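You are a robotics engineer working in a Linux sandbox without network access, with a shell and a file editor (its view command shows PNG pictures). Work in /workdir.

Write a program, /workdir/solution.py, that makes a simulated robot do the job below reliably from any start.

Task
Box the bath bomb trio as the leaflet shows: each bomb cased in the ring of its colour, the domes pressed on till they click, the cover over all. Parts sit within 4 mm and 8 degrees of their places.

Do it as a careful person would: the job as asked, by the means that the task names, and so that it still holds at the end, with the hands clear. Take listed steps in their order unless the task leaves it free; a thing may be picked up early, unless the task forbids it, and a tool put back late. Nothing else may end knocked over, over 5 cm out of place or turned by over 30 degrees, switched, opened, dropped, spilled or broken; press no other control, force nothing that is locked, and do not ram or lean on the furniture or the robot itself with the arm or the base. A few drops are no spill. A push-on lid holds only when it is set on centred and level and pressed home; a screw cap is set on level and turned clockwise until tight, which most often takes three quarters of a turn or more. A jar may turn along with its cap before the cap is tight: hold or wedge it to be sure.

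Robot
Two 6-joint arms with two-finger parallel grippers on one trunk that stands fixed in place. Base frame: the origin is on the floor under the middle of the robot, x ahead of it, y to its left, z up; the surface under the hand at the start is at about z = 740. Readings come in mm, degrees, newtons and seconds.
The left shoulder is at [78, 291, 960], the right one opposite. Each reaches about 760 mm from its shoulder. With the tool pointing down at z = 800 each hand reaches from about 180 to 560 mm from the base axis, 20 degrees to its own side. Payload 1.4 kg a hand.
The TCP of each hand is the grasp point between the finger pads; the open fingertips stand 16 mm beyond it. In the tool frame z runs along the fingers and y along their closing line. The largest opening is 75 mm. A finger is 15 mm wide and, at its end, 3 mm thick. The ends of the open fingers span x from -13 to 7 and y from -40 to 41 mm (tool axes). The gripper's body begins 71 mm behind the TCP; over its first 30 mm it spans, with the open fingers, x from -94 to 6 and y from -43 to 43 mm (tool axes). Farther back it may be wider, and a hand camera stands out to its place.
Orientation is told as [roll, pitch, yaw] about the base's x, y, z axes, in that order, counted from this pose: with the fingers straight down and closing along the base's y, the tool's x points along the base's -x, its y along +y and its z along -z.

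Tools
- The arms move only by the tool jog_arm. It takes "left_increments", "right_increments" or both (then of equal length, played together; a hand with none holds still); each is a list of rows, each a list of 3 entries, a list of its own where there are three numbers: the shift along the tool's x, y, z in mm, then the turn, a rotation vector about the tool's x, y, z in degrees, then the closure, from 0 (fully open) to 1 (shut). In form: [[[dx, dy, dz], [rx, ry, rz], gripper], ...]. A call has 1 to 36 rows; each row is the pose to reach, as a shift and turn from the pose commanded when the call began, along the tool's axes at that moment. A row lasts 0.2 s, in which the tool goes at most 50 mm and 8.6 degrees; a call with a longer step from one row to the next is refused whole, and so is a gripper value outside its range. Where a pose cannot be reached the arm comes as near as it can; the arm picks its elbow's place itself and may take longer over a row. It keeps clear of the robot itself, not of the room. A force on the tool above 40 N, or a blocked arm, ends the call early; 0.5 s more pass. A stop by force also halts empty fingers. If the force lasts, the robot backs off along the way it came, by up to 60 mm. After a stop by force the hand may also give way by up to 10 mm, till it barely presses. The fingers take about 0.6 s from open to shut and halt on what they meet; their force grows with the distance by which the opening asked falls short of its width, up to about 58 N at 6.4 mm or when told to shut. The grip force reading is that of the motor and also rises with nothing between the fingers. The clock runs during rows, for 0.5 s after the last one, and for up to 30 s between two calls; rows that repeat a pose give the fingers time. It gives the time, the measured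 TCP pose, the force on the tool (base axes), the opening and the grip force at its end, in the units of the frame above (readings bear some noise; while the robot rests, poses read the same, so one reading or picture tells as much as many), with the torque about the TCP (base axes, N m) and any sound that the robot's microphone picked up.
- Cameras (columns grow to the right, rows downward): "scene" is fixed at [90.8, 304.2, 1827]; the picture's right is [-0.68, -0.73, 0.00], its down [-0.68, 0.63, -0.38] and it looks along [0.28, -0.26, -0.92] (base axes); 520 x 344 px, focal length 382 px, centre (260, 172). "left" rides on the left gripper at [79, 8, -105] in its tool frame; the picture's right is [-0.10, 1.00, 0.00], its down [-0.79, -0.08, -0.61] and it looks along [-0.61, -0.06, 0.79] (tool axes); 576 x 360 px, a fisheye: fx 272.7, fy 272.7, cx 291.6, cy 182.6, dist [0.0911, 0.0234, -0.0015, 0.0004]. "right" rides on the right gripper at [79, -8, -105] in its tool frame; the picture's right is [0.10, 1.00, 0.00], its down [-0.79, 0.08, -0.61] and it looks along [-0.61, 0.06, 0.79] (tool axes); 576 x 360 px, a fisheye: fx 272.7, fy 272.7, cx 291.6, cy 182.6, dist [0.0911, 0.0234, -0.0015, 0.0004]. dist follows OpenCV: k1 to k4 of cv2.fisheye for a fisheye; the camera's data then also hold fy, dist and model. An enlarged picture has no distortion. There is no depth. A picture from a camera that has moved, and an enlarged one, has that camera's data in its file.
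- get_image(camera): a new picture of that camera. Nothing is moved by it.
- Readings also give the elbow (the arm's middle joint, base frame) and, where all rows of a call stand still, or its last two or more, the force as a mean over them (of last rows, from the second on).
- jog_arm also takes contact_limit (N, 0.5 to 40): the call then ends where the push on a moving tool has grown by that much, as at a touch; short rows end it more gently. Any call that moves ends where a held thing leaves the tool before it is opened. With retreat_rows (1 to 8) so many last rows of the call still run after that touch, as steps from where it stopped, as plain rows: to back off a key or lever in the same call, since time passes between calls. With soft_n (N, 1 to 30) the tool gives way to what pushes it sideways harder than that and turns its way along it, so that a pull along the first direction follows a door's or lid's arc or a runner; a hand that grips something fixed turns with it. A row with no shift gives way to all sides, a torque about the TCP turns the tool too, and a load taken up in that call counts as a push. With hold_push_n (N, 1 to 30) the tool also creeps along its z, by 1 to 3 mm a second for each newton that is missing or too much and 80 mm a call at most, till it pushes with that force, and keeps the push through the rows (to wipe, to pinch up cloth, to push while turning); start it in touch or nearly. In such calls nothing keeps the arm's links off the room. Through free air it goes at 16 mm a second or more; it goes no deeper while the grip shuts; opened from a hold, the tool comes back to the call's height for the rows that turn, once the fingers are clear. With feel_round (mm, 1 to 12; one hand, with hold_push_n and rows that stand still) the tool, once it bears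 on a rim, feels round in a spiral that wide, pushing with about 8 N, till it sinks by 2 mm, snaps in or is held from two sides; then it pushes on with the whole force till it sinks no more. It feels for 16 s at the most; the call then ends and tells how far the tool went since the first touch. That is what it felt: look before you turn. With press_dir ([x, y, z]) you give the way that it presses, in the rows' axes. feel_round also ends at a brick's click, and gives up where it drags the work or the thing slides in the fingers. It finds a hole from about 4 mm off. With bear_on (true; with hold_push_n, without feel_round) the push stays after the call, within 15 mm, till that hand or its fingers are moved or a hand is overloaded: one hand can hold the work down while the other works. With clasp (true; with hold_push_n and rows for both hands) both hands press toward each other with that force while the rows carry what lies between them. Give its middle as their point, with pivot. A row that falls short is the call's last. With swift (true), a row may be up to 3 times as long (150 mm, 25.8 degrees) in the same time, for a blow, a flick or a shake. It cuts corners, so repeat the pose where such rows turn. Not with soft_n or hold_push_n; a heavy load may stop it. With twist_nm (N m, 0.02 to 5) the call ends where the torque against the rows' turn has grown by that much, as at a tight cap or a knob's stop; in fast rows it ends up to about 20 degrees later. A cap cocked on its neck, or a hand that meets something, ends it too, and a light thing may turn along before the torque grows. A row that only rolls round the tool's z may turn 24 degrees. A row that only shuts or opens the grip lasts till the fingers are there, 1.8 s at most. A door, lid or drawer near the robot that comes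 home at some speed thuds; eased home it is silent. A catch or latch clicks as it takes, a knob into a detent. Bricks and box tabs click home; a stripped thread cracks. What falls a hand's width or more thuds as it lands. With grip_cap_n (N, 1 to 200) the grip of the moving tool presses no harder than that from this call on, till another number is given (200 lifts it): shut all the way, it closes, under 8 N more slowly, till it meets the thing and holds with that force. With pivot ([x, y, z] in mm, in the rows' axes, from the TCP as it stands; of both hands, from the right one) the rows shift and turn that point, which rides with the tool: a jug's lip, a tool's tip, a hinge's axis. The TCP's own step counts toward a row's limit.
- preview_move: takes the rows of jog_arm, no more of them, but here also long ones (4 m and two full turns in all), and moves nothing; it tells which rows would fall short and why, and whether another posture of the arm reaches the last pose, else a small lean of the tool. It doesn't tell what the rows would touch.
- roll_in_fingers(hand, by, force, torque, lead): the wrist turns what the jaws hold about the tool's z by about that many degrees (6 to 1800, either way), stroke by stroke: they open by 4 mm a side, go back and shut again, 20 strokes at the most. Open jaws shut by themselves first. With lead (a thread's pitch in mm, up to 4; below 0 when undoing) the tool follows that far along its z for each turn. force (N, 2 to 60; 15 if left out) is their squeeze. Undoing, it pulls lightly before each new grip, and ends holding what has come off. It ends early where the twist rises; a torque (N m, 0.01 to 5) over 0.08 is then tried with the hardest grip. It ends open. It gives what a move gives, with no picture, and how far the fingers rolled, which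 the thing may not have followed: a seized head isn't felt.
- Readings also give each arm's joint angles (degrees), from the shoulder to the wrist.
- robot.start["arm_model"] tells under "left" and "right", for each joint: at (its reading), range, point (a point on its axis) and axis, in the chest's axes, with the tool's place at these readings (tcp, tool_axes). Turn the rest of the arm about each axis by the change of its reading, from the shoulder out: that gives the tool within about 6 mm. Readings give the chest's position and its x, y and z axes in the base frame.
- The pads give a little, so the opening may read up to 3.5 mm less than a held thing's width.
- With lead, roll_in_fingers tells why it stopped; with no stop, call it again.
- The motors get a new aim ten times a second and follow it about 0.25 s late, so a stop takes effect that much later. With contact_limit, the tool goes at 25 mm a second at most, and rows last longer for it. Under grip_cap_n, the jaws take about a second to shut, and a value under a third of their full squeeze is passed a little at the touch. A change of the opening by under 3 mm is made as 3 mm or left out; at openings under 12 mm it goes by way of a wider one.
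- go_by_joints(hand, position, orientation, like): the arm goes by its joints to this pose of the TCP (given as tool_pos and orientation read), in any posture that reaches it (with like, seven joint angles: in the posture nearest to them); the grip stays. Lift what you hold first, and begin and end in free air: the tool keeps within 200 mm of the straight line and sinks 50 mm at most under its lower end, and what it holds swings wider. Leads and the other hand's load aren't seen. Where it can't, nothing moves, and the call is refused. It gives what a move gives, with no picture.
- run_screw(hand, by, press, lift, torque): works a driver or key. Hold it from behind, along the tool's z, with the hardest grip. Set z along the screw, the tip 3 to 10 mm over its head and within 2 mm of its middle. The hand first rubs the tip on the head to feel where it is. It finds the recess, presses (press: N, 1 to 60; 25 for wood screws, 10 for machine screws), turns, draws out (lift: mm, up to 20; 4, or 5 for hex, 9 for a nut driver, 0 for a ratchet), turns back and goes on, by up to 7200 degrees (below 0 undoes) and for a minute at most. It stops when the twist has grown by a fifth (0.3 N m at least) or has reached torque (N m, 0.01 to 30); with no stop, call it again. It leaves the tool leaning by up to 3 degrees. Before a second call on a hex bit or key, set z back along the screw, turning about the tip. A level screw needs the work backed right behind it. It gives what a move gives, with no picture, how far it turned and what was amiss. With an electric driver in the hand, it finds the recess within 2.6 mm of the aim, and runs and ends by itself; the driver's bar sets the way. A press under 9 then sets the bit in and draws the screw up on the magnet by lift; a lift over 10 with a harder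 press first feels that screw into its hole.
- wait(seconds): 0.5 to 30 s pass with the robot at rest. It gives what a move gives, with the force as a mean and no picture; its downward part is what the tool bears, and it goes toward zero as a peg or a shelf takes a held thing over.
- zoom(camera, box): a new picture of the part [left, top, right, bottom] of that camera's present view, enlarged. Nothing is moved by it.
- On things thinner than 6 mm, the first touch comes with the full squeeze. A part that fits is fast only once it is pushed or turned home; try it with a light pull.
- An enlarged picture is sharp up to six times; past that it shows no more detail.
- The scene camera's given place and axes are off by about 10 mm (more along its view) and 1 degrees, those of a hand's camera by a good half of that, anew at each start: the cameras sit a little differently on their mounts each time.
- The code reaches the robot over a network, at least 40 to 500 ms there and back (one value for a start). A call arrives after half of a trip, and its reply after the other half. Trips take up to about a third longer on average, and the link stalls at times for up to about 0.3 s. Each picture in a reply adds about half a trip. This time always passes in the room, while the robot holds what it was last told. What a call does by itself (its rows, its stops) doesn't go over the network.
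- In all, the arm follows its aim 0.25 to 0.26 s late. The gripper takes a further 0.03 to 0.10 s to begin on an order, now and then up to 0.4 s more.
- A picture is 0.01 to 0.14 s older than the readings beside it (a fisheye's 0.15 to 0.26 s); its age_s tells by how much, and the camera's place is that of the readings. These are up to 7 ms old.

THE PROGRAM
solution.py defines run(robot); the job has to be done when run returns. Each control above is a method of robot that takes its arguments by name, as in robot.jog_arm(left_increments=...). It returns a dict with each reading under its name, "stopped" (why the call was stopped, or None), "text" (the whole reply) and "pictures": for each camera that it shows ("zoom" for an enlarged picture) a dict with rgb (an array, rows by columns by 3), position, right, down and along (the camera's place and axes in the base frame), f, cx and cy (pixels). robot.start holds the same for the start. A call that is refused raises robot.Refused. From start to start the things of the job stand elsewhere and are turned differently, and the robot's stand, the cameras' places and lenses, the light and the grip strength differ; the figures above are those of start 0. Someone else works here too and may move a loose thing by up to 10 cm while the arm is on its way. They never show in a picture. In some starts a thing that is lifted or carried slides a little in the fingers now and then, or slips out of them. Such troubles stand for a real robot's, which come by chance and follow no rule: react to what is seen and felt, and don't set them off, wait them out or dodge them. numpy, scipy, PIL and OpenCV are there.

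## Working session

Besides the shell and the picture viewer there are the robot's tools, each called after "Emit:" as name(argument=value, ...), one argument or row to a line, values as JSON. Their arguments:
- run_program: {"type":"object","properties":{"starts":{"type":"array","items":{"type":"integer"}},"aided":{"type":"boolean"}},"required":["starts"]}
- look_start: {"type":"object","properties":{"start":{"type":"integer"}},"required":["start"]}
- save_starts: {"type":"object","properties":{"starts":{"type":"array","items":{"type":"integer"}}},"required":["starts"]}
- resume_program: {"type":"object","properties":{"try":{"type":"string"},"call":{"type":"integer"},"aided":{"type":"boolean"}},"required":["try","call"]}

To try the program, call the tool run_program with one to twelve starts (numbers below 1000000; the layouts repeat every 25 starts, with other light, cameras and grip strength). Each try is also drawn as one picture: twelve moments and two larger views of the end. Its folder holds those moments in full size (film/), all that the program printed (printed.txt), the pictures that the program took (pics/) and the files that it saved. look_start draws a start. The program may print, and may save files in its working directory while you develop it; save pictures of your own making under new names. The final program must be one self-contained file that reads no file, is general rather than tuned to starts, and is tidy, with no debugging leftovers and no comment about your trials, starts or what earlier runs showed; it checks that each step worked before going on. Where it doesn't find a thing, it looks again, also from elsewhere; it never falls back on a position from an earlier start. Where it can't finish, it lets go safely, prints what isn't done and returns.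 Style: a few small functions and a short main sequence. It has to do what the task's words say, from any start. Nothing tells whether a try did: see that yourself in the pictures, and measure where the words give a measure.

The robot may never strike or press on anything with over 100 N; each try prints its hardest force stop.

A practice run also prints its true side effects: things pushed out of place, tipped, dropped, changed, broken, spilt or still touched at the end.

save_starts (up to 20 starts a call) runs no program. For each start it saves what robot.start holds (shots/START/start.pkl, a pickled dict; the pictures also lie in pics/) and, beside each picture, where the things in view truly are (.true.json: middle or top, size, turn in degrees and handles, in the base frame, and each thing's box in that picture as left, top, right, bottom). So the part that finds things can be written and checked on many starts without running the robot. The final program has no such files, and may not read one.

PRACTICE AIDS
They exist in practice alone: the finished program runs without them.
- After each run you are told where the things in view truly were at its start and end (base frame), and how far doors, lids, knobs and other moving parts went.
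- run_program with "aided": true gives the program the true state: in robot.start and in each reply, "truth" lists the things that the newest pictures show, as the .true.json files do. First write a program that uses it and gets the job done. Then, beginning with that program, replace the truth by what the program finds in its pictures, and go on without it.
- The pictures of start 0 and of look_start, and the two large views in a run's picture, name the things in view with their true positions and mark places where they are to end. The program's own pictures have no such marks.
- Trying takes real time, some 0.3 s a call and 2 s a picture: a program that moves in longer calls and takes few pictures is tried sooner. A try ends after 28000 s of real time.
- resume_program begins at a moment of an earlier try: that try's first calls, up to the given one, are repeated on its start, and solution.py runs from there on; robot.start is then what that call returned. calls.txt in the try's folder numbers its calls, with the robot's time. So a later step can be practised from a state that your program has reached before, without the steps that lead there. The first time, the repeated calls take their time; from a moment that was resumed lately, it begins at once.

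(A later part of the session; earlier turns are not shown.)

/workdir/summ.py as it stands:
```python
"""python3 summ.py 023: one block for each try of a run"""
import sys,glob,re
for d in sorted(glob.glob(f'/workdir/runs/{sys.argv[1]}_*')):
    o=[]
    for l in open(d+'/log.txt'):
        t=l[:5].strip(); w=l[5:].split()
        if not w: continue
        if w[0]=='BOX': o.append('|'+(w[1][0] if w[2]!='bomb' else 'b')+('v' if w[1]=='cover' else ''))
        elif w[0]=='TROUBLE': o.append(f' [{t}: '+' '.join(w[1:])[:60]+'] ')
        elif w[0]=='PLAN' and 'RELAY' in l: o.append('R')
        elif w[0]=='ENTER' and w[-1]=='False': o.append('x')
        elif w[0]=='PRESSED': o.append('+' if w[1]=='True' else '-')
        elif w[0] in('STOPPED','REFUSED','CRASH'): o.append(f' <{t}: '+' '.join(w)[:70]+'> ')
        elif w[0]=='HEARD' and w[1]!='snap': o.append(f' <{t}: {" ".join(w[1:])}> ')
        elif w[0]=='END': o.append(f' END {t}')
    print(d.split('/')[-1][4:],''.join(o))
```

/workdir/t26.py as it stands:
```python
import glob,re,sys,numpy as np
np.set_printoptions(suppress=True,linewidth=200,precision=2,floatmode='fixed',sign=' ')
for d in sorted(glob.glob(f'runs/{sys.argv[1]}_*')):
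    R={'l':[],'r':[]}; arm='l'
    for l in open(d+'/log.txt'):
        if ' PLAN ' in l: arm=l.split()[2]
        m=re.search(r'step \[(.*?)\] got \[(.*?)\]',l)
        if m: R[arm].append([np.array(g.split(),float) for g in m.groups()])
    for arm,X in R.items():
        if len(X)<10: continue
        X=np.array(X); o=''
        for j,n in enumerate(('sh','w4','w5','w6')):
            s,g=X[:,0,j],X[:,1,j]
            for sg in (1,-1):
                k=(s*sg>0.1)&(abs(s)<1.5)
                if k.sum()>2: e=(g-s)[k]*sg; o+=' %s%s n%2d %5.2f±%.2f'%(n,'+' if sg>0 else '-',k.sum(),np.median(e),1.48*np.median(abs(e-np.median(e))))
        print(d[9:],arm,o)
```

Emit:
run_program(
  starts=[0,5,12,20,21,22],
  aided=true,
)

```text
start 0: the program ran to its end; ended at 1119 s after 731 calls; force stops 0; side effects: none; picture: runs/028_start0/film.png
truly, at the start (base frame, mm): gift tray middle [363.0, -28.0, 755.0], turned -154.0 degrees; case cup middle [295.0, 159.0, 760.0], turned 153.0 degrees; small bath bomb middle [576.0, 327.0, 762.0], turned 104.0 degrees; case cup middle [345.0, 434.0, 757.0], turned 153.0 degrees; small bath bomb middle [444.0, 347.0, 768.0], turned 59.0 degrees; case cup middle [309.0, 319.0, 760.0], turned 38.0 degrees; small bath bomb middle [399.0, 180.0, 772.0], turned -90.0 degrees; ribboned cover middle [552.0, -366.0, 788.0], turned -170.0 degrees; case dome middle [327.0, -163.0, 762.0], turned 105.0 degrees; case dome middle [307.0, -260.0, 762.0], turned 80.0 degrees; case dome middle [352.0, -363.0, 762.0], turned 115.0 degrees; bath bomb board middle [399.0, -10.0, 747.0], turned -90.0 degrees; bath bomb leaflet middle [697.0, 21.0, 873.0], turned -85.0 degrees
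truly, at the end (base frame, mm): gift tray middle [362.0, -33.0, 755.0], turned -153.0 degrees; case cup middle [422.0, -3.0, 766.0], turned 160.0 degrees; small bath bomb middle [423.0, -3.0, 778.0], turned 89.0 degrees; case cup middle [302.0, -64.0, 766.0], turned 11.0 degrees; small bath bomb middle [360.0, -33.0, 778.0], turned 49.0 degrees; case cup middle [361.0, -34.0, 766.0], turned 0.0 degrees; small bath bomb middle [303.0, -65.0, 778.0], turned 175.0 degrees; ribboned cover middle [363.0, -33.0, 794.0], turned -153.0 degrees; case dome middle [422.0, -3.0, 790.0], turned 120.0 degrees; case dome middle [361.0, -34.0, 790.0], turned 83.0 degrees; case dome middle [302.0, -64.0, 790.0], turned 172.0 degrees
cover, purple ring: the cover doesn't sit right
cover, purple ring: the cover doesn't sit right

start 5: the program ran to its end; ended at 1223 s after 709 calls; force stops 0; side effects: none; picture: runs/028_start5/film.png
truly, at the start (base frame, mm): gift tray middle [539.0, -88.0, 755.0], turned -90.0 degrees; case cup middle [447.0, -182.0, 760.0], turned -144.0 degrees; small bath bomb middle [573.0, 268.0, 768.0], turned -141.0 degrees; case cup middle [679.0, 249.0, 754.0], turned -167.0 degrees; small bath bomb middle [394.0, 298.0, 768.0], turned 24.0 degrees; case cup middle [486.0, 401.0, 754.0], turned -55.0 degrees; small bath bomb middle [445.0, 16.0, 768.0], turned -170.0 degrees; ribboned cover middle [629.0, -433.0, 788.0], turned -72.0 degrees; case dome middle [473.0, -278.0, 762.0], turned -90.0 degrees; case dome middle [395.0, -366.0, 762.0], turned -131.0 degrees; case dome middle [446.0, -463.0, 762.0], turned -76.0 degrees
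truly, at the end (base frame, mm): gift tray middle [538.0, -89.0, 755.0], turned -90.0 degrees; case cup middle [538.0, -21.0, 766.0], turned -132.0 degrees; small bath bomb middle [538.0, -22.0, 778.0], turned 160.0 degrees; case cup middle [537.0, -89.0, 766.0], turned -175.0 degrees; small bath bomb middle [536.0, -90.0, 778.0], turned -20.0 degrees; case cup middle [537.0, -157.0, 766.0], turned -92.0 degrees; small bath bomb middle [536.0, -158.0, 778.0], turned -148.0 degrees; ribboned cover middle [538.0, -89.0, 794.0], turned -90.0 degrees; case dome middle [538.0, -21.0, 790.0], turned -33.0 degrees; case dome middle [537.0, -89.0, 790.0], turned -51.0 degrees; case dome middle [537.0, -157.0, 790.0], turned 13.0 degrees

start 12: the program ran to its end; ended at 1075 s after 726 calls; force stops 0; side effects: none; picture: runs/028_start12/film.png
truly, at the start (base frame, mm): gift tray middle [549.0, 40.0, 755.0], turned -90.0 degrees; case cup middle [411.0, 232.0, 760.0], turned 67.0 degrees; small bath bomb middle [677.0, 406.0, 762.0], turned -13.0 degrees; case cup middle [431.0, 444.0, 760.0], turned -85.0 degrees; small bath bomb middle [416.0, 330.0, 768.0], turned -87.0 degrees; case cup middle [597.0, 499.0, 754.0], turned 101.0 degrees; small bath bomb middle [448.0, 124.0, 768.0], turned -129.0 degrees; ribboned cover middle [594.0, -245.0, 788.0], turned -90.0 degrees; case dome middle [420.0, -23.0, 762.0], turned -89.0 degrees; case dome middle [497.0, -253.0, 762.0], turned 105.0 degrees; case dome middle [464.0, -340.0, 762.0], turned -25.0 degrees; bath bomb board middle [499.0, 40.0, 747.0], turned -90.0 degrees
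truly, at the end (base frame, mm): gift tray middle [550.0, 37.0, 755.0], turned -89.0 degrees; case cup middle [549.0, 106.0, 766.0], turned 56.0 degrees; small bath bomb middle [548.0, 107.0, 778.0], turned -83.0 degrees; case cup middle [550.0, 36.0, 766.0], turned -163.0 degrees; small bath bomb middle [551.0, 36.0, 778.0], turned -155.0 degrees; case cup middle [551.0, -32.0, 766.0], turned 8.0 degrees; small bath bomb middle [551.0, -32.0, 778.0], turned -153.0 degrees; ribboned cover middle [550.0, 37.0, 794.0], turned -89.0 degrees; case dome middle [549.0, 106.0, 790.0], turned -115.0 degrees; case dome middle [550.0, 36.0, 790.0], turned -180.0 degrees; case dome middle [551.0, -32.0, 790.0], turned 40.0 degrees
cover, purple ring: the tray isn't seen where it was
cover, purple ring: the tray isn't seen where it was

start 20: the program ran to its end; ended at 260 s after 149 calls; force stops 0; side effects: none; picture: runs/028_start20/film.png
truly, at the start (base frame, mm): gift tray middle [376.0, -105.0, 755.0], turned -90.0 degrees; case cup middle [220.0, -18.0, 760.0], turned -116.0 degrees; small bath bomb middle [249.0, 260.0, 768.0], turned 173.0 degrees; case cup middle [525.0, 257.0, 754.0], turned 148.0 degrees; small bath bomb middle [253.0, 131.0, 768.0], turned 68.0 degrees; case cup middle [475.0, 172.0, 760.0], turned -91.0 degrees; small bath bomb middle [294.0, 32.0, 768.0], turned -9.0 degrees; ribboned cover middle [452.0, -498.0, 788.0], turned 65.0 degrees; case dome middle [249.0, -130.0, 762.0], turned 32.0 degrees; case dome middle [309.0, -355.0, 762.0], turned 98.0 degrees; case dome middle [201.0, -573.0, 756.0], turned -2.0 degrees; bath bomb board middle [326.0, -105.0, 747.0], turned -90.0 degrees; bath bomb leaflet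 middle [659.0, -130.0, 873.0], turned -75.0 degrees
truly, at the end (base frame, mm): gift tray middle [376.0, -105.0, 755.0], turned -90.0 degrees; case cup middle [220.0, -18.0, 760.0], turned -116.0 degrees; small bath bomb middle [249.0, 260.0, 768.0], turned 173.0 degrees; case cup middle [525.0, 257.0, 754.0], turned 148.0 degrees; small bath bomb middle [253.0, 131.0, 768.0], turned 68.0 degrees; case cup middle [475.0, 172.0, 760.0], turned -91.0 degrees; small bath bomb middle [294.0, 32.0, 768.0], turned -9.0 degrees; ribboned cover middle [452.0, -498.0, 788.0], turned 65.0 degrees; case dome middle [249.0, -130.0, 762.0], turned 32.0 degrees; case dome middle [309.0, -355.0, 762.0], turned 98.0 degrees; case dome middle [201.0, -573.0, 756.0], turned -2.0 degrees; bath bomb board middle [326.0, -105.0, 747.0], turned -90.0 degrees
cup, orange ring: the cup isn't seen where it should be
cup, orange ring: the cup isn't seen where it should be
cup, orange ring: the cup isn't seen where it should be
Not done: cup (orange ring), cup (purple ring), cup (green ring), orange bomb (orange ring), purple bomb (purple ring), green bomb (green ring), dome (orange ring), dome (purple ring), dome (green ring), cover (purple ring)

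start 21: the program ran to its end; ended at 1078 s after 731 calls; force stops 0; side effects: none; picture: runs/028_start21/film.png
truly, at the start (base frame, mm): gift tray middle [374.0, 37.0, 755.0], turned 0.0 degrees; case cup middle [542.0, 113.0, 760.0], turned -174.0 degrees; small bath bomb middle [541.0, 396.0, 768.0], turned 31.0 degrees; case cup middle [451.0, 410.0, 760.0], turned -21.0 degrees; small bath bomb middle [353.0, 428.0, 768.0], turned -179.0 degrees; case cup middle [575.0, 466.0, 754.0], turned 171.0 degrees; small bath bomb middle [399.0, 125.0, 768.0], turned -162.0 degrees; ribboned cover middle [512.0, -242.0, 788.0], turned -92.0 degrees; case dome middle [283.0, -94.0, 762.0], turned -29.0 degrees; case dome middle [288.0, -245.0, 762.0], turned -41.0 degrees; case dome middle [473.0, -455.0, 756.0], turned 44.0 degrees; bath bomb board middle [391.0, 45.0, 747.0], turned -90.0 degrees
truly, at the end (base frame, mm): gift tray middle [374.0, 38.0, 755.0], turned 0.0 degrees; case cup middle [306.0, 37.0, 766.0], turned 158.0 degrees; small bath bomb middle [305.0, 38.0, 778.0], turned 2.0 degrees; case cup middle [373.0, 39.0, 766.0], turned -60.0 degrees; small bath bomb middle [373.0, 40.0, 778.0], turned 131.0 degrees; case cup middle [441.0, 39.0, 766.0], turned 119.0 degrees; small bath bomb middle [440.0, 38.0, 778.0], turned -171.0 degrees; ribboned cover middle [374.0, 37.0, 794.0], turned -180.0 degrees; case dome middle [306.0, 37.0, 790.0], turned -63.0 degrees; case dome middle [373.0, 39.0, 790.0], turned -68.0 degrees; case dome middle [441.0, 39.0, 790.0], turned 92.0 degrees
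purple bomb, purple ring: the purple bomb doesn't sit right
cover, purple ring: the cover doesn't sit right

start 22: the program ran to its end; ended at 1173 s after 712 calls; force stops 0; side effects: none; picture: runs/028_start22/film.png
truly, at the start (base frame, mm): gift tray middle [549.0, -60.0, 755.0], turned -90.0 degrees; case cup middle [633.0, 128.0, 760.0], turned 8.0 degrees; small bath bomb middle [418.0, 235.0, 768.0], turned 89.0 degrees; case cup middle [564.0, 259.0, 760.0], turned -141.0 degrees; small bath bomb middle [589.0, 397.0, 762.0], turned -6.0 degrees; case cup middle [407.0, 306.0, 760.0], turned 30.0 degrees; small bath bomb middle [466.0, -102.0, 768.0], turned 114.0 degrees; ribboned cover middle [599.0, -296.0, 788.0], turned -96.0 degrees; case dome middle [406.0, -222.0, 762.0], turned -95.0 degrees; case dome middle [525.0, -503.0, 760.0], turned -159.0 degrees; case dome middle [392.0, -417.0, 762.0], turned -64.0 degrees; bath bomb board middle [499.0, -60.0, 747.0], turned -90.0 degrees
truly, at the end (base frame, mm): gift tray middle [548.0, -61.0, 755.0], turned -90.0 degrees; case cup middle [547.0, 8.0, 766.0], turned -8.0 degrees; small bath bomb middle [547.0, 7.0, 778.0], turned 38.0 degrees; case cup middle [547.0, -61.0, 766.0], turned -143.0 degrees; small bath bomb middle [546.0, -62.0, 778.0], turned -67.0 degrees; case cup middle [546.0, -130.0, 766.0], turned 60.0 degrees; small bath bomb middle [546.0, -131.0, 778.0], turned 151.0 degrees; ribboned cover middle [547.0, -61.0, 794.0], turned -90.0 degrees; case dome middle [547.0, 8.0, 790.0], turned -59.0 degrees; case dome middle [546.0, -130.0, 790.0], turned -69.0 degrees; case dome middle [547.0, -61.0, 790.0], turned 29.0 degrees
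cup, green ring: the cup isn't seen where it should be
```

```bash
cd /workdir; python3 summ.py 028; python3 t26.py 028; grep -v 'iden_' runs/028_start20/log.txt | cut -c1-170 | tail -22
```

```text
start0 |c|c|c|b|b|b|d+|d+|d+|cv [930: the cover doesn't sit right] |cv [1035: the cover doesn't sit right] |cv END 1119
start12 |c|cx|c|b|b|b|d+|d+|d+|cvR [901: the tray isn't seen where it was] |cv [1011: the tray isn't seen where it was] |cv END 1074
start20 |c [175: the cup isn't seen where it should be] |c [210: the cup isn't seen where it should be] |c [244: the cup isn't seen where it should be]  END 260
start21 |c|c|c|b|b [459: the purple bomb doesn't sit right] |b|b|d+|d+|d+|cv [978: the cover doesn't sit right] |cv END 1078
start22 |c|cR|cR [452: the cup isn't seen where it should be] |c|b|b|b|d+|d+|d+|cv END 1172
start5 |c|cR|cR|b|b|b|d+|d+|d+|cv END 1223
start0 l  sh+ n 5 -0.11±0.07 sh- n12 -0.06±0.35 w4+ n14 -0.05±0.21 w4- n22 -0.07±0.26 w5+ n14 -0.05±0.15 w5- n19 -0.02±0.15
start0 r  sh+ n 7 -0.02±0.15 w4+ n16 -0.01±0.21 w4- n33 -0.12±0.47 w5+ n17 -0.04±0.12 w5- n16 -0.01±0.14
start12 l  sh+ n10 -0.00±0.17 sh- n15 -0.11±0.16 w4+ n17  0.05±0.18 w4- n40 -0.02±0.26 w5+ n 8 -0.07±0.10 w5- n21 -0.02±0.12
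start12 r  sh- n 5 -0.13±0.04 w4+ n 8 -0.03±0.11 w4- n16 -0.10±0.38 w5+ n11  0.02±0.13 w5- n10  0.10±0.22
start21 l  sh+ n12 -0.06±0.13 sh- n19 -0.09±0.27 w4+ n22 -0.02±0.27 w4- n30 -0.01±0.27 w5+ n19  0.03±0.18 w5- n16 -0.01±0.16
start21 r  sh- n11 -0.14±0.07 w4+ n 8 -0.09±0.17 w4- n32 -0.20±0.13 w5+ n19 -0.16±0.15 w5- n16 -0.04±0.18
start22 l  sh+ n 4 -0.03±0.14 sh- n14 -0.12±0.21 w4+ n15  0.03±0.24 w4- n20 -0.17±0.24 w5+ n12 -0.03±0.13 w5- n16  0.03±0.21
start22 r  sh+ n13  0.01±0.18 sh- n21 -0.08±0.16 w4+ n12  0.08±0.32 w4- n25 -0.05±0.27 w5+ n11  0.00±0.15 w5- n20  0.01±0.10
start5 l  sh- n12 -0.07±0.15 w4+ n 7 -0.04±0.10 w4- n15 -0.01±0.44 w5+ n 8 -0.04±0.12 w5- n 8 -0.04±0.13
start5 r  sh+ n18  0.05±0.27 sh- n20 -0.07±0.17 w4+ n19  0.03±0.34 w4- n46 -0.02±0.27 w5+ n29 -0.06±0.18 w5- n30 -0.00±0.18
  95 BOX cup orange call 55 cpu 8 drag [[[0.0, 0.0], [0.0, 0.0], [0.0, 0.0]], [[0.0, 0.0], [0.0, 0.0], [0.0, 0.0]]]
 149  LOOSE ora[232 255] pur[241 126] gre[286  27] cup[214 -26] cup[505 264] cup[465 173] dom[ 245 -148] dom[ 325 -380] dom[ 229 -609] cov[ 479 -512]
 149  PLAN l r360 lean5 swing44 c4.5 w52 -> l r465 lean5 swing0 c0.7 w52 
 163     41 meas_cup 0.98 (209.2 -38.5 774.4|0.3 0.2) d(-0.3 -13.7 5.3)  T(220, -18, 760) t0
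 166     42 meas_cup 0.47 (210.4 -38.9 773.5|1.7 -0.3) d(1.2 0.1 -0.9)  T(220, -18, 760) t0
 170      settle [-3.8 -1.  -0.9] -0.1 step [ 0.   -0.88  0.17  0.  ] got [ 0.05 -1.    0.06  0.02] e-0.0
 172      settle [ 0.9 -0.3 -1.4] -0.0 step [-0.23  0.36  0.13  0.  ] got [-0.02  0.33  0.08 -0.06] e-0.1
 175     43 meas_cup 0.03 (206.3 -38.2 771.9|4.1 -1.2) d(-4.0 -0.7 -1.7)  T(220, -18, 760) t0
 175  TROUBLE the cup isn't seen where it should be
 182 BOX cup orange call 107 cpu 20 drag [[[0.1, 0.0], [-0.1, 0.0], [0.0, 0.1]], [[0.0, 0.0], [0.0, 0.0], [0.0, 0.0]]]
 196  LOOSE ora[232 255] pur[241 126] gre[286  27] cup[505 264] cup[465 173] dom[ 245 -148] dom[ 325 -380] dom[ 229 -609] cov[ 479 -512] cup[209 -36]
 196  PLAN r r303 lean5 swing-60 c5.4 w52 -> r r398 lean5 swing-30 c1.2 w52 
 207     56 meas_cup 0.89 (204.1 -37.9 773.6|1.2 -0.0) d(-4.4 -1.9 -1.3)  T(220, -18, 760) t0
 210     57 meas_cup 0.35 (206.3 -39.0 773.1|2.6 -0.4) d(2.1 -1.2 -0.5)  T(220, -18, 760) t0
 210  TROUBLE the cup isn't seen where it should be
 217 BOX cup orange call 127 cpu 23 drag [[[0.1, 0.0], [-0.1, 0.0], [0.0, 0.1]], [[0.0, 0.0], [0.0, 0.0], [0.0, 0.0]]]
 222  LOOSE ora[232 255] pur[241 126] gre[286  27] cup[505 264] cup[465 173] dom[ 245 -148] dom[ 325 -380] dom[ 229 -609] cov[ 479 -512] cup[209 -36]
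 222  PLAN l r367 lean10 swing74 c5.6 w52 -> l r465 lean10 swing-30 c0.4 w52 
 241     70 meas_cup 0.54 (208.1 -40.5 775.3|-0.2 0.3) d(-1.7 -3.9 0.6)  T(220, -18, 760) t0
 244     71 meas_cup 0.00 (208.8 -39.8 775.5|0.4 0.7) d(0.9 0.6 0.2)  T(220, -18, 760) t0
 244  TROUBLE the cup isn't seen where it should be
 260 END cpu 28
```

```bash
cd /workdir; awk '/BOX cover/{p=1} p' runs/028_start0/log.txt | grep -v 'iden_' | cut -c1-150 | head -120
```

```text
 825 BOX cover purple call 528 cpu 42 drag [[[0.2, 0.0], [-0.1, 0.1], [0.2, 0.2]], [[0.0, -0.1], [-0.0, -0.1], [0.2, -0.0]]]
 825  PLAN r r493 lean15 swing18 c0.4 w20 -> r r402 lean15 swing-17 c0.1 w20 
 836    191 meas_cover 0.99 (535.6 -373.5 744.8|0.5 1.5|7.5) d(-12.4 2.6 -7.9)  T(552, -366, 788) t0 y-170
 839    192 meas_cover 0.95 (536.4 -372.0 744.8|0.5 1.5|7.5) d(1.0 1.4 0.0)  T(552, -366, 788) t0 y-170
 847    193 meas_cover 0.88 (535.3 -371.8 744.7|1.8 1.8|7.7) d(-1.1 0.3 -0.2)  T(552, -366, 788) t0 y-170
 853    194 meas_cover 0.89 (532.2 -371.0 771.5|2.1 1.6|7.6) d(0.5 0.3 -0.0) op19.7 T(549, -365, 815) t1 y-170
 863    195 meas_cover 0.93 (359.4 -31.9 825.7|-0.5 -0.2|24.1) d(0.8 0.0 0.1) op19.7 T(362, -35, 867) t1 y-153 rel(0.5 0.9)
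 863    196 read_tray 1.00 (358.7 -30.9 764.0|0.1 0.3|-155.6) d(0.9 -0.7 -0.0)  T(362, -34, 755) t0 y-153
 867    197 meas_cover 0.88 (358.8 -32.0 811.2|0.3 0.4|24.4) d(-0.3 0.1 0.2) op19.7 T(362, -35, 853) t0 y-153 rel(0.5 0.9)
 867    198 read_tray 0.97 (358.9 -30.6 764.3|0.1 0.2|-155.6) d(0.5 -0.9 0.3)  T(362, -34, 755) t0 y-153
 870    199 meas_cover 0.93 (359.5 -31.3 781.5|0.1 0.5|24.3) d(0.0 -0.1 0.0) op19.7 T(362, -34, 823) t0 y-153 rel(0.0 0.0)
 870    200 read_tray 0.96 (359.4 -30.3 764.0|0.0 0.3|-155.6) d(-0.1 -1.0 0.0)  T(362, -34, 755) t0 y-153
 874    201 meas_cover 0.93 (357.8 -32.1 766.0|0.3 0.5|24.3) d(-0.1 -0.0 0.1) op19.7 T(361, -35, 808) t0 y-153 rel(1.3 0.4)
 874    202 read_tray 0.97 (359.5 -30.2 763.7|-0.1 0.3|-155.6) d(-0.1 -1.1 -0.3)  T(362, -34, 755) t0 y-153
 878      settle [-3.9 -0.2 -0.5] -0.1 step [ 0.   -0.68 -0.09  0.  ] got [ 0.06 -0.53 -0.05 -0.08] e-0.1
 879      settle [-0.6 -0.9 -0.4] -0.1 step [ 0.   -0.11 -0.2   0.  ] got [-0.03 -0.36 -0.42 -0.02] e0.1
 881      settle [ 1.2  0.9 -0.3] 0.0 step [0.   0.21 0.22 0.  ] got [ 0.07  0.47 -0.02  0.05] e-0.1
 883      settle [-0.8  0.5 -0.4] -0.1 step [ 0.   -0.14  0.12  0.  ] got [-0.03 -0.06  0.21 -0.05] e0.0
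 885      settle [-0.7 -0.1 -0.4] -0.0 step [ 0.   -0.13 -0.02  0.  ] got [-0.01 -0.03 -0.08  0.05] e0.0
 885    203 meas_cover 0.94 (360.3 -30.2 766.2|0.1 -0.1|24.2) d(0.0 -0.0 -0.0) op19.7 T(362, -33, 808) t0 y-153 rel(-0.5 -0.9)
 885    204 read_tray 0.92 (361.7 -29.7 758.9|0.6 -1.4|-155.8) d(-2.3 -0.6 -5.1)  T(362, -34, 755) t0 y-153
 889      settle [-4.1  0.5  2. ] 0.1 step [ 0.35 -0.93  0.08  0.  ] got [ 0.23 -0.49 -0.01 -0.03] e-0.1
 891      settle [-1.6  0.4  0.9] 0.1 step [ 0.   -0.29  0.07  0.  ] got [-0.07 -0.09  0.04  0.03] e0.1
 893      settle [-1.4  0.5  1.1] 0.1 step [ 0.   -0.24  0.09  0.  ] got [0.04 0.02 0.   0.01] e-0.1
 895      settle [-1.1  0.5  1.1] 0.1 step [ 0.   -0.21  0.11  0.  ] got [-0.01  0.02  0.01  0.02] e-0.0
 897      settle [-1.1  0.7  1.2] 0.1 step [ 0.2  -0.33  0.15  0.  ] got [ 0.17 -0.28  0.13  0.03] e0.0
 897    205 meas_cover 0.93 (361.1 -29.2 766.1|0.5 0.4|24.1) d(-1.5 -0.2 0.1) op19.7 T(364, -31, 806) t0 y-153 rel(-3.1 -1.8)
 897    206 read_tray 0.93 (368.8 -25.4 759.6|-0.2 -0.2|-155.8) d(-10.6 -1.6 -4.4)  T(362, -34, 755) t0 y-153
 901      settle [-10.9   2.4   1.3] -0.1 step [ 0.31 -2.    0.46  0.  ] got [ 0.42 -1.29  0.3   0.04] e0.0
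 903      settle [-4.7  0.4  0. ] -0.3 step [ 0.   -0.84  0.04  0.  ] got [ 0.01 -0.   -0.01 -0.05] e-0.0
 905      settle [-4.7  0.7  0. ] -0.2 step [ 0.   -0.83  0.12  0.  ] got [ 0.03 -0.2   0.07  0.  ] e-0.0
 907      settle [-3.5  0.5  0. ] -0.2 step [ 0.   -0.62  0.1   0.  ] got [0.03 0.02 0.   0.  ] e-0.0
 909      settle [-3.3  0.5  0. ] -0.2 step [ 0.   -0.59  0.1   0.  ] got [0.01 0.01 0.   0.01] e-0.0
 911      settle [-3.2  0.6  0. ] -0.2 step [ 0.   -0.58  0.11  0.  ] got [0.01 0.01 0.   0.01] e-0.0
 911    207 meas_cover 0.91 (361.6 -29.3 764.8|1.6 1.2|23.8) d(-2.7 -0.2 -0.2) op19.7 T(369, -29, 804) t1 y-153 rel(-8.1 -0.4)
 911    208 read_tray 0.80 (357.6 -31.5 760.0|0.9 -2.2|-155.9) d(2.1 -0.7 -4.0)  T(362, -33, 755) t0 y-153
 915      settle [ 1.2  0.2 -2. ] -0.4 step [-0.31  0.38 -0.06 -0.45] got [-0.11  0.32 -0.05 -0.48] e0.1
 917      settle [-1.  -0.3 -1.7] -0.0 step [-0.26 -0.02 -0.07  0.  ] got [-0.17 -0.08  0.08  0.07] e0.1
 919      settle [-0.5 -0.6 -0.8] -0.1 step [ 0.   -0.08 -0.15  0.  ] got [ 0.05  0.07 -0.16 -0.1 ] e-0.1
 919   over [0.8 0.4 1.9 0. ]
 922   sunk [-0.7 -1.1 -2.6 -0.1] True
 922   ENTER cover True
 922    209 meas_cover 0.85 (357.5 -32.9 761.5|3.4 2.3|24.2) d(-1.7 0.1 -0.0) op19.7 T(366, -31, 800) t3 y-153 rel(-4.5 0.0)
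 922    210 read_tray 0.71 (357.1 -32.2 761.5|1.6 -0.8|-155.4) d(2.9 -0.2 -2.5)  T(362, -33, 755) t0 y-153
 925   release at (-6.5 -0.5 -4.0|1.3 0.3)
 930    211 meas_cover 0.91 (359.2 -31.7 760.8|3.3 1.6|24.2) d(-7.2 -0.7 1.0)  T(368, -30, 800) t3 y-153 rel(-6.7 0.1)
 930    212 read_tray 0.80 (372.7 -24.3 754.3|1.0 0.8|-155.6) d(-14.6 -1.0 -9.7)  T(362, -33, 755) t0 y-153
 930  SEAT cover (0.8 0.2 8.8|-3.7 -0.1|179.9) False
 930  TROUBLE the cover doesn't sit right
 936 BOX cover purple call 598 cpu 46 drag [[[0.2, 0.0], [-0.1, 0.1], [0.2, 0.2]], [[0.2, -0.1], [0.6, -0.3], [0.1, 0.3]]]
 938    213 meas_cover 0.96 (359.6 -32.7 760.9|3.2 1.6|24.2) d(-0.0 -1.0 0.1)  T(368, -30, 800) t3 y-153 rel(-6.7 0.1)
 938    214 meas_cover 0.96 (359.4 -32.9 761.0|3.3 1.6|24.2) d(-0.2 -0.1 0.1)  T(368, -30, 800) t3 y-153 rel(-6.7 0.1)
 938    215 read_tray 0.77 (359.0 -32.5 752.2|2.0 -0.2|-155.7) d(1.3 0.8 -11.8)  T(362, -33, 755) t0 y-153
 938  SEAT cover (1.0 1.4 9.0|-3.7 -0.1|179.9) False
 938  PLAN r r401 lean15 swing-17 c2.5 w20 -> r r402 lean15 swing-17 c0.6 w20 
 944    216 meas_cover 0.95 (359.4 -34.2 762.7|3.4 2.1|24.3) d(-0.6 -1.2 1.6)  T(368, -30, 800) t3 y-153 rel(-6.7 0.1)
 947    217 meas_cover 0.95 (359.9 -33.1 762.0|3.3 1.9|24.3) d(0.9 0.8 -0.6)  T(368, -30, 800) t3 y-153 rel(-6.7 0.1)
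 954    218 meas_cover 0.87 (358.3 -33.4 761.8|4.7 2.5|24.3) d(-1.6 0.4 -0.3)  T(368, -30, 800) t3 y-153 rel(-6.7 0.1)
 958      settle [ 3.4 -0.2  1.1] 0.0 step [ 0.    0.76 -0.02  0.  ] got [ 0.08  0.95 -0.07  0.02] e-0.1
 958    219 meas_cover 0.86 (358.5 -32.9 761.8|4.6 2.3|24.3) d(0.4 0.4 -0.0)  T(368, -30, 800) t3 y-153 rel(-6.7 0.1)
 964    220 meas_cover 0.94 (358.8 -32.7 790.5|3.5 1.9|24.4) d(1.0 0.1 0.2) op19.7 T(367, -31, 828) t3 y-153 rel(-5.4 0.5)
 967    221 meas_cover 0.93 (359.7 -31.8 828.9|-0.2 0.1|24.3) d(0.2 0.0 -0.2) op19.7 T(366, -31, 868) t1 y-153 rel(-4.5 0.0)
 967    222 read_tray 0.90 (355.5 -35.3 767.2|0.2 0.5|-155.6) d(5.5 2.0 3.2)  T(362, -33, 755) t0 y-153
 970    223 meas_cover 0.89 (360.1 -32.8 813.5|-0.1 0.4|24.4) d(-0.5 0.0 0.1) op19.7 T(364, -33, 853) t1 y-153 rel(-1.8 0.9)
 970    224 read_tray 0.97 (357.5 -32.9 766.2|0.0 0.3|-155.6) d(2.8 0.6 2.2)  T(362, -33, 755) t0 y-153
 974    225 meas_cover 0.93 (361.1 -31.0 782.8|-0.8 -0.2|24.1) d(0.3 -0.1 0.1) op19.7 T(364, -33, 823) t1 y-153 rel(-1.8 0.9)
 974    226 read_tray 0.95 (358.4 -31.8 765.3|0.0 0.3|-155.6) d(1.5 0.0 1.3)  T(362, -33, 755) t0 y-153
 977    227 meas_cover 0.94 (359.4 -31.2 767.1|-0.2 0.3|24.2) d(-0.2 -0.0 0.1) op19.7 T(363, -33, 808) t1 y-153 rel(-0.9 0.5)
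 977    228 read_tray 0.98 (358.4 -30.8 763.9|-0.5 -0.1|-155.8) d(1.0 -1.0 -0.1)  T(362, -33, 755) t0 y-153
 981      settle [-1.3 -0.9  0. ] 0.0 step [ 0.   -0.22 -0.21  0.  ] got [ 0.05 -0.46 -0.08 -0.06] e-0.0
 983      settle [ 1.4 -1.2  0. ] -0.0 step [ 0.    0.26 -0.27  0.  ] got [ 0.05  0.1  -0.25 -0.01] e-0.0
 985      settle [ 1.  -0.2  0. ] 0.0 step [ 0.    0.18 -0.04  0.  ] got [-0.03  0.4  -0.   -0.01] e-0.1
 987      settle [-0.9 -0.4  0. ] -0.0 step [ 0.   -0.16 -0.11  0.  ] got [-0.02 -0.63 -0.02 -0.07] e0.0
 989      settle [ 2.5 -0.6  0. ] 0.0 step [ 0.    0.44 -0.13  0.  ] got [ 0.02  0.62 -0.3   0.04] e0.0
 991      settle [-0.9  0.1  0. ] -0.0 step [ 0.   -0.17  0.01  0.  ] got [ 0.   -0.34  0.15  0.07] e-0.0
 991    229 meas_cover 0.93 (361.1 -29.0 767.5|-0.2 -0.2|24.1) d(-0.0 -0.1 0.0) op19.7 T(364, -31, 808) t1 y-153 rel(-2.7 -0.9)
 991    230 read_tray 0.84 (361.9 -29.6 757.2|0.6 -2.2|-156.0) d(-2.6 -0.6 -6.8)  T(362, -33, 755) t0 y-153
 995      settle [0.7 0.8 0. ] -0.1 step [0.   0.12 0.2  0.  ] got [-0.01 -0.03  0.3  -0.08] e0.0
 997      settle [ 0.7 -0.2  0. ] -0.1 step [ 0.    0.13 -0.04  0.  ] got [0. 0. 0. 0.] e0.0
 999      settle [ 0.7 -0.2  0. ] -0.1 step [ 0.    0.13 -0.04  0.  ] got [0. 0. 0. 0.] e0.0
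1001      settle [ 0.7 -0.2  0. ] -0.1 step [ 0.    0.13 -0.04  0.  ] got [-0.01  0.02  0.01  0.02] e-0.0
1001    231 meas_cover 0.94 (361.8 -29.7 767.5|-0.4 0.0|24.2) d(0.1 -0.0 -0.0) op19.7 T(364, -31, 808) t1 y-153 rel(-2.7 -0.9)
1001    232 read_tray 0.94 (369.4 -25.9 760.7|-0.5 -0.3|-155.9) d(-10.9 -0.9 -3.3)  T(362, -33, 755) t0 y-153
1005      settle [-10.9   2.4   1.7] 0.1 step [ 0.37 -2.    0.47  0.  ] got [ 0.38 -1.13  0.43  0.07] e0.1
1007      settle [-6.1  1.5  0. ] 0.0 step [ 0.   -1.09  0.29  0.  ] got [ 0.   -0.5   0.05 -0.06] e-0.0
1009      settle [-3.4  0.2  0. ] -0.0 step [ 0.   -0.6   0.02  0.  ] got [0.02 0.01 0.   0.01] e-0.0
1011      settle [-3.3 -0.4  0. ] -0.1 step [ 0.   -0.58 -0.13  0.  ] got [-0.   -0.12 -0.29 -0.01] e0.0
1013      settle [-2.8  0.8  0. ] -0.1 step [ 0.   -0.49  0.15  0.  ] got [0.02 0.05 0.12 0.09] e-0.0
1015      settle [-2.9  0.3  0. ] -0.2 step [ 0.   -0.51  0.04  0.  ] got [-0.01 -0.04 -0.11 -0.05] e0.0
1015    233 meas_cover 0.92 (362.4 -29.8 765.8|0.8 0.6|23.9) d(-2.9 -0.4 0.0) op19.7 T(369, -28, 806) t0 y-153 rel(-8.5 -1.3)
1015    234 read_tray 0.77 (362.1 -28.9 759.6|-0.9 1.5|-156.0) d(-3.1 -1.2 -4.4)  T(362, -33, 755) t0 y-153
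1019      settle [ 1.4 -0.6 -1. ] -0.4 step [ 0.    0.24 -0.23 -0.37] got [ 0.1   0.66 -0.13 -0.46] e-0.2
1021      settle [-1.6 -0.5 -1.2] 0.1 step [ 0.   -0.28 -0.12  0.  ] got [ 0.03 -0.52 -0.02  0.03] e-0.0
1023      settle [ 1.6 -0.6 -1. ] 0.1 step [ 0.    0.28 -0.12  0.  ] got [-0.03  0.15 -0.06  0.02] e0.1
1023   over [1.5 1.  1.6 0.1]
1025   sunk [-0.4  0.2 -2.3  0.2] True
1025   ENTER cover True
1025    235 meas_cover 0.88 (357.9 -31.9 761.6|2.6 1.8|24.2) d(-1.7 -0.2 -0.1) op19.7 T(366, -30, 802) t3 y-153 rel(-4.9 -0.9)
1025    236 read_tray 0.79 (356.9 -31.9 759.4|1.6 -1.4|-155.6) d(2.9 -0.5 -4.6)  T(362, -33, 755) t0 y-153
1029   release at (-4.5 -1.2 -4.8|0.9 0.2)
1035    237 meas_cover 0.95 (358.3 -32.1 760.0|3.4 1.6|24.5) d(-6.1 -1.4 0.9)  T(367, -30, 800) t3 y-152 rel(-5.8 -0.4)
1035    238 read_tray 0.78 (358.1 -31.5 756.8|1.6 -2.4|-155.6) d(1.7 -0.4 -7.2)  T(362, -33, 755) t0 y-153
1035  SEAT cover (1.7 0.2 8.0|-3.8 -0.1|-179.8) False
1035  TROUBLE the cover doesn't sit right
1040 BOX cover purple call 672 cpu 51 drag [[[0.2, 0.0], [-0.1, 0.1], [0.2, 0.2]], [[0.2, -0.1], [0.5, -0.3], [0.2, 0.5]]]
1042    239 meas_cover 0.91 (358.7 -33.0 760.3|3.4 1.8|24.5) d(-0.0 -1.0 0.3)  T(367, -30, 800) t3 y-152 rel(-5.8 -0.4)
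1042    240 meas_cover 0.97 (358.7 -33.0 760.4|3.4 1.8|24.5) d(-0.0 -0.0 0.0)  T(367, -30, 800) t3 y-152 rel(-5.8 -0.4)
1042    241 read_tray 0.71 (358.5 -32.5 755.7|1.8 -2.5|-155.6) d(1.7 0.7 -8.3)  T(362, -33, 755) t0 y-153
1042  SEAT cover (1.7 1.2 8.4|-3.8 -0.2|-179.8) False
1042  PLAN r r400 lean15 swing-17 c2.9 w20 -> r r402 lean15 swing-17 c2.6 w20 
1046    242 meas_cover 0.95 (358.7 -34.0 761.3|3.5 2.0|24.5) d(-0.4 -0.9 0.9)  T(367, -30, 800) t3 y-152 rel(-5.8 -0.4)
1049    243 meas_cover 0.95 (358.6 -32.8 760.6|3.5 1.8|24.5) d(0.4 1.1 -0.6)  T(367, -30, 800) t3 y-152 rel(-5.8 -0.4)
1056    244 meas_cover 0.87 (356.9 -33.1 760.5|4.8 2.5|24.6) d(-1.6 0.4 -0.2)  T(367, -30, 800) t3 y-152 rel(-5.8 -0.4)
1060      settle [2.8 0.2 0.8] -0.1 step [0.   0.63 0.11 0.  ] got [-0.03  0.84  0.5   0.02] e-0.0
1060    245 meas_cover 0.88 (356.6 -32.6 760.8|4.8 2.2|24.6) d(-0.1 0.7 0.3)  T(367, -30, 800) t3 y-152 rel(-5.8 -0.4)
1063      settle [-0.4 -1.4  0.8] -0.1 step [ 0.   -0.07 -0.44  0.  ] got [ 0.07  0.03 -0.53  0.01] e-0.0
1063    246 meas_cover 0.88 (356.7 -32.7 760.4|4.9 2.3|24.7) d(0.0 -0.1 -0.4)  T(367, -30, 800) t3 y-152 rel(-5.8 -0.4)
1070    247 meas_cover 0.94 (357.4 -32.0 789.3|3.5 1.8|24.7) d(1.1 0.0 0.4) op19.7 T(366, -30, 828) t3 y-152 rel(-4.9 -0.9)
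1072    248 meas_cover 0.94 (361.7 -30.2 830.0|-0.4 -0.3|24.0) d(0.1 0.1 -0.1) op19.7 T(367, -30, 870) t1 y-153 rel(-5.8 -0.4)
1072    249 read_tray 0.92 (356.0 -34.5 765.6|0.3 0.4|-155.6) d(4.8 1.4 1.6)  T(362, -33, 755) t0 y-153
```

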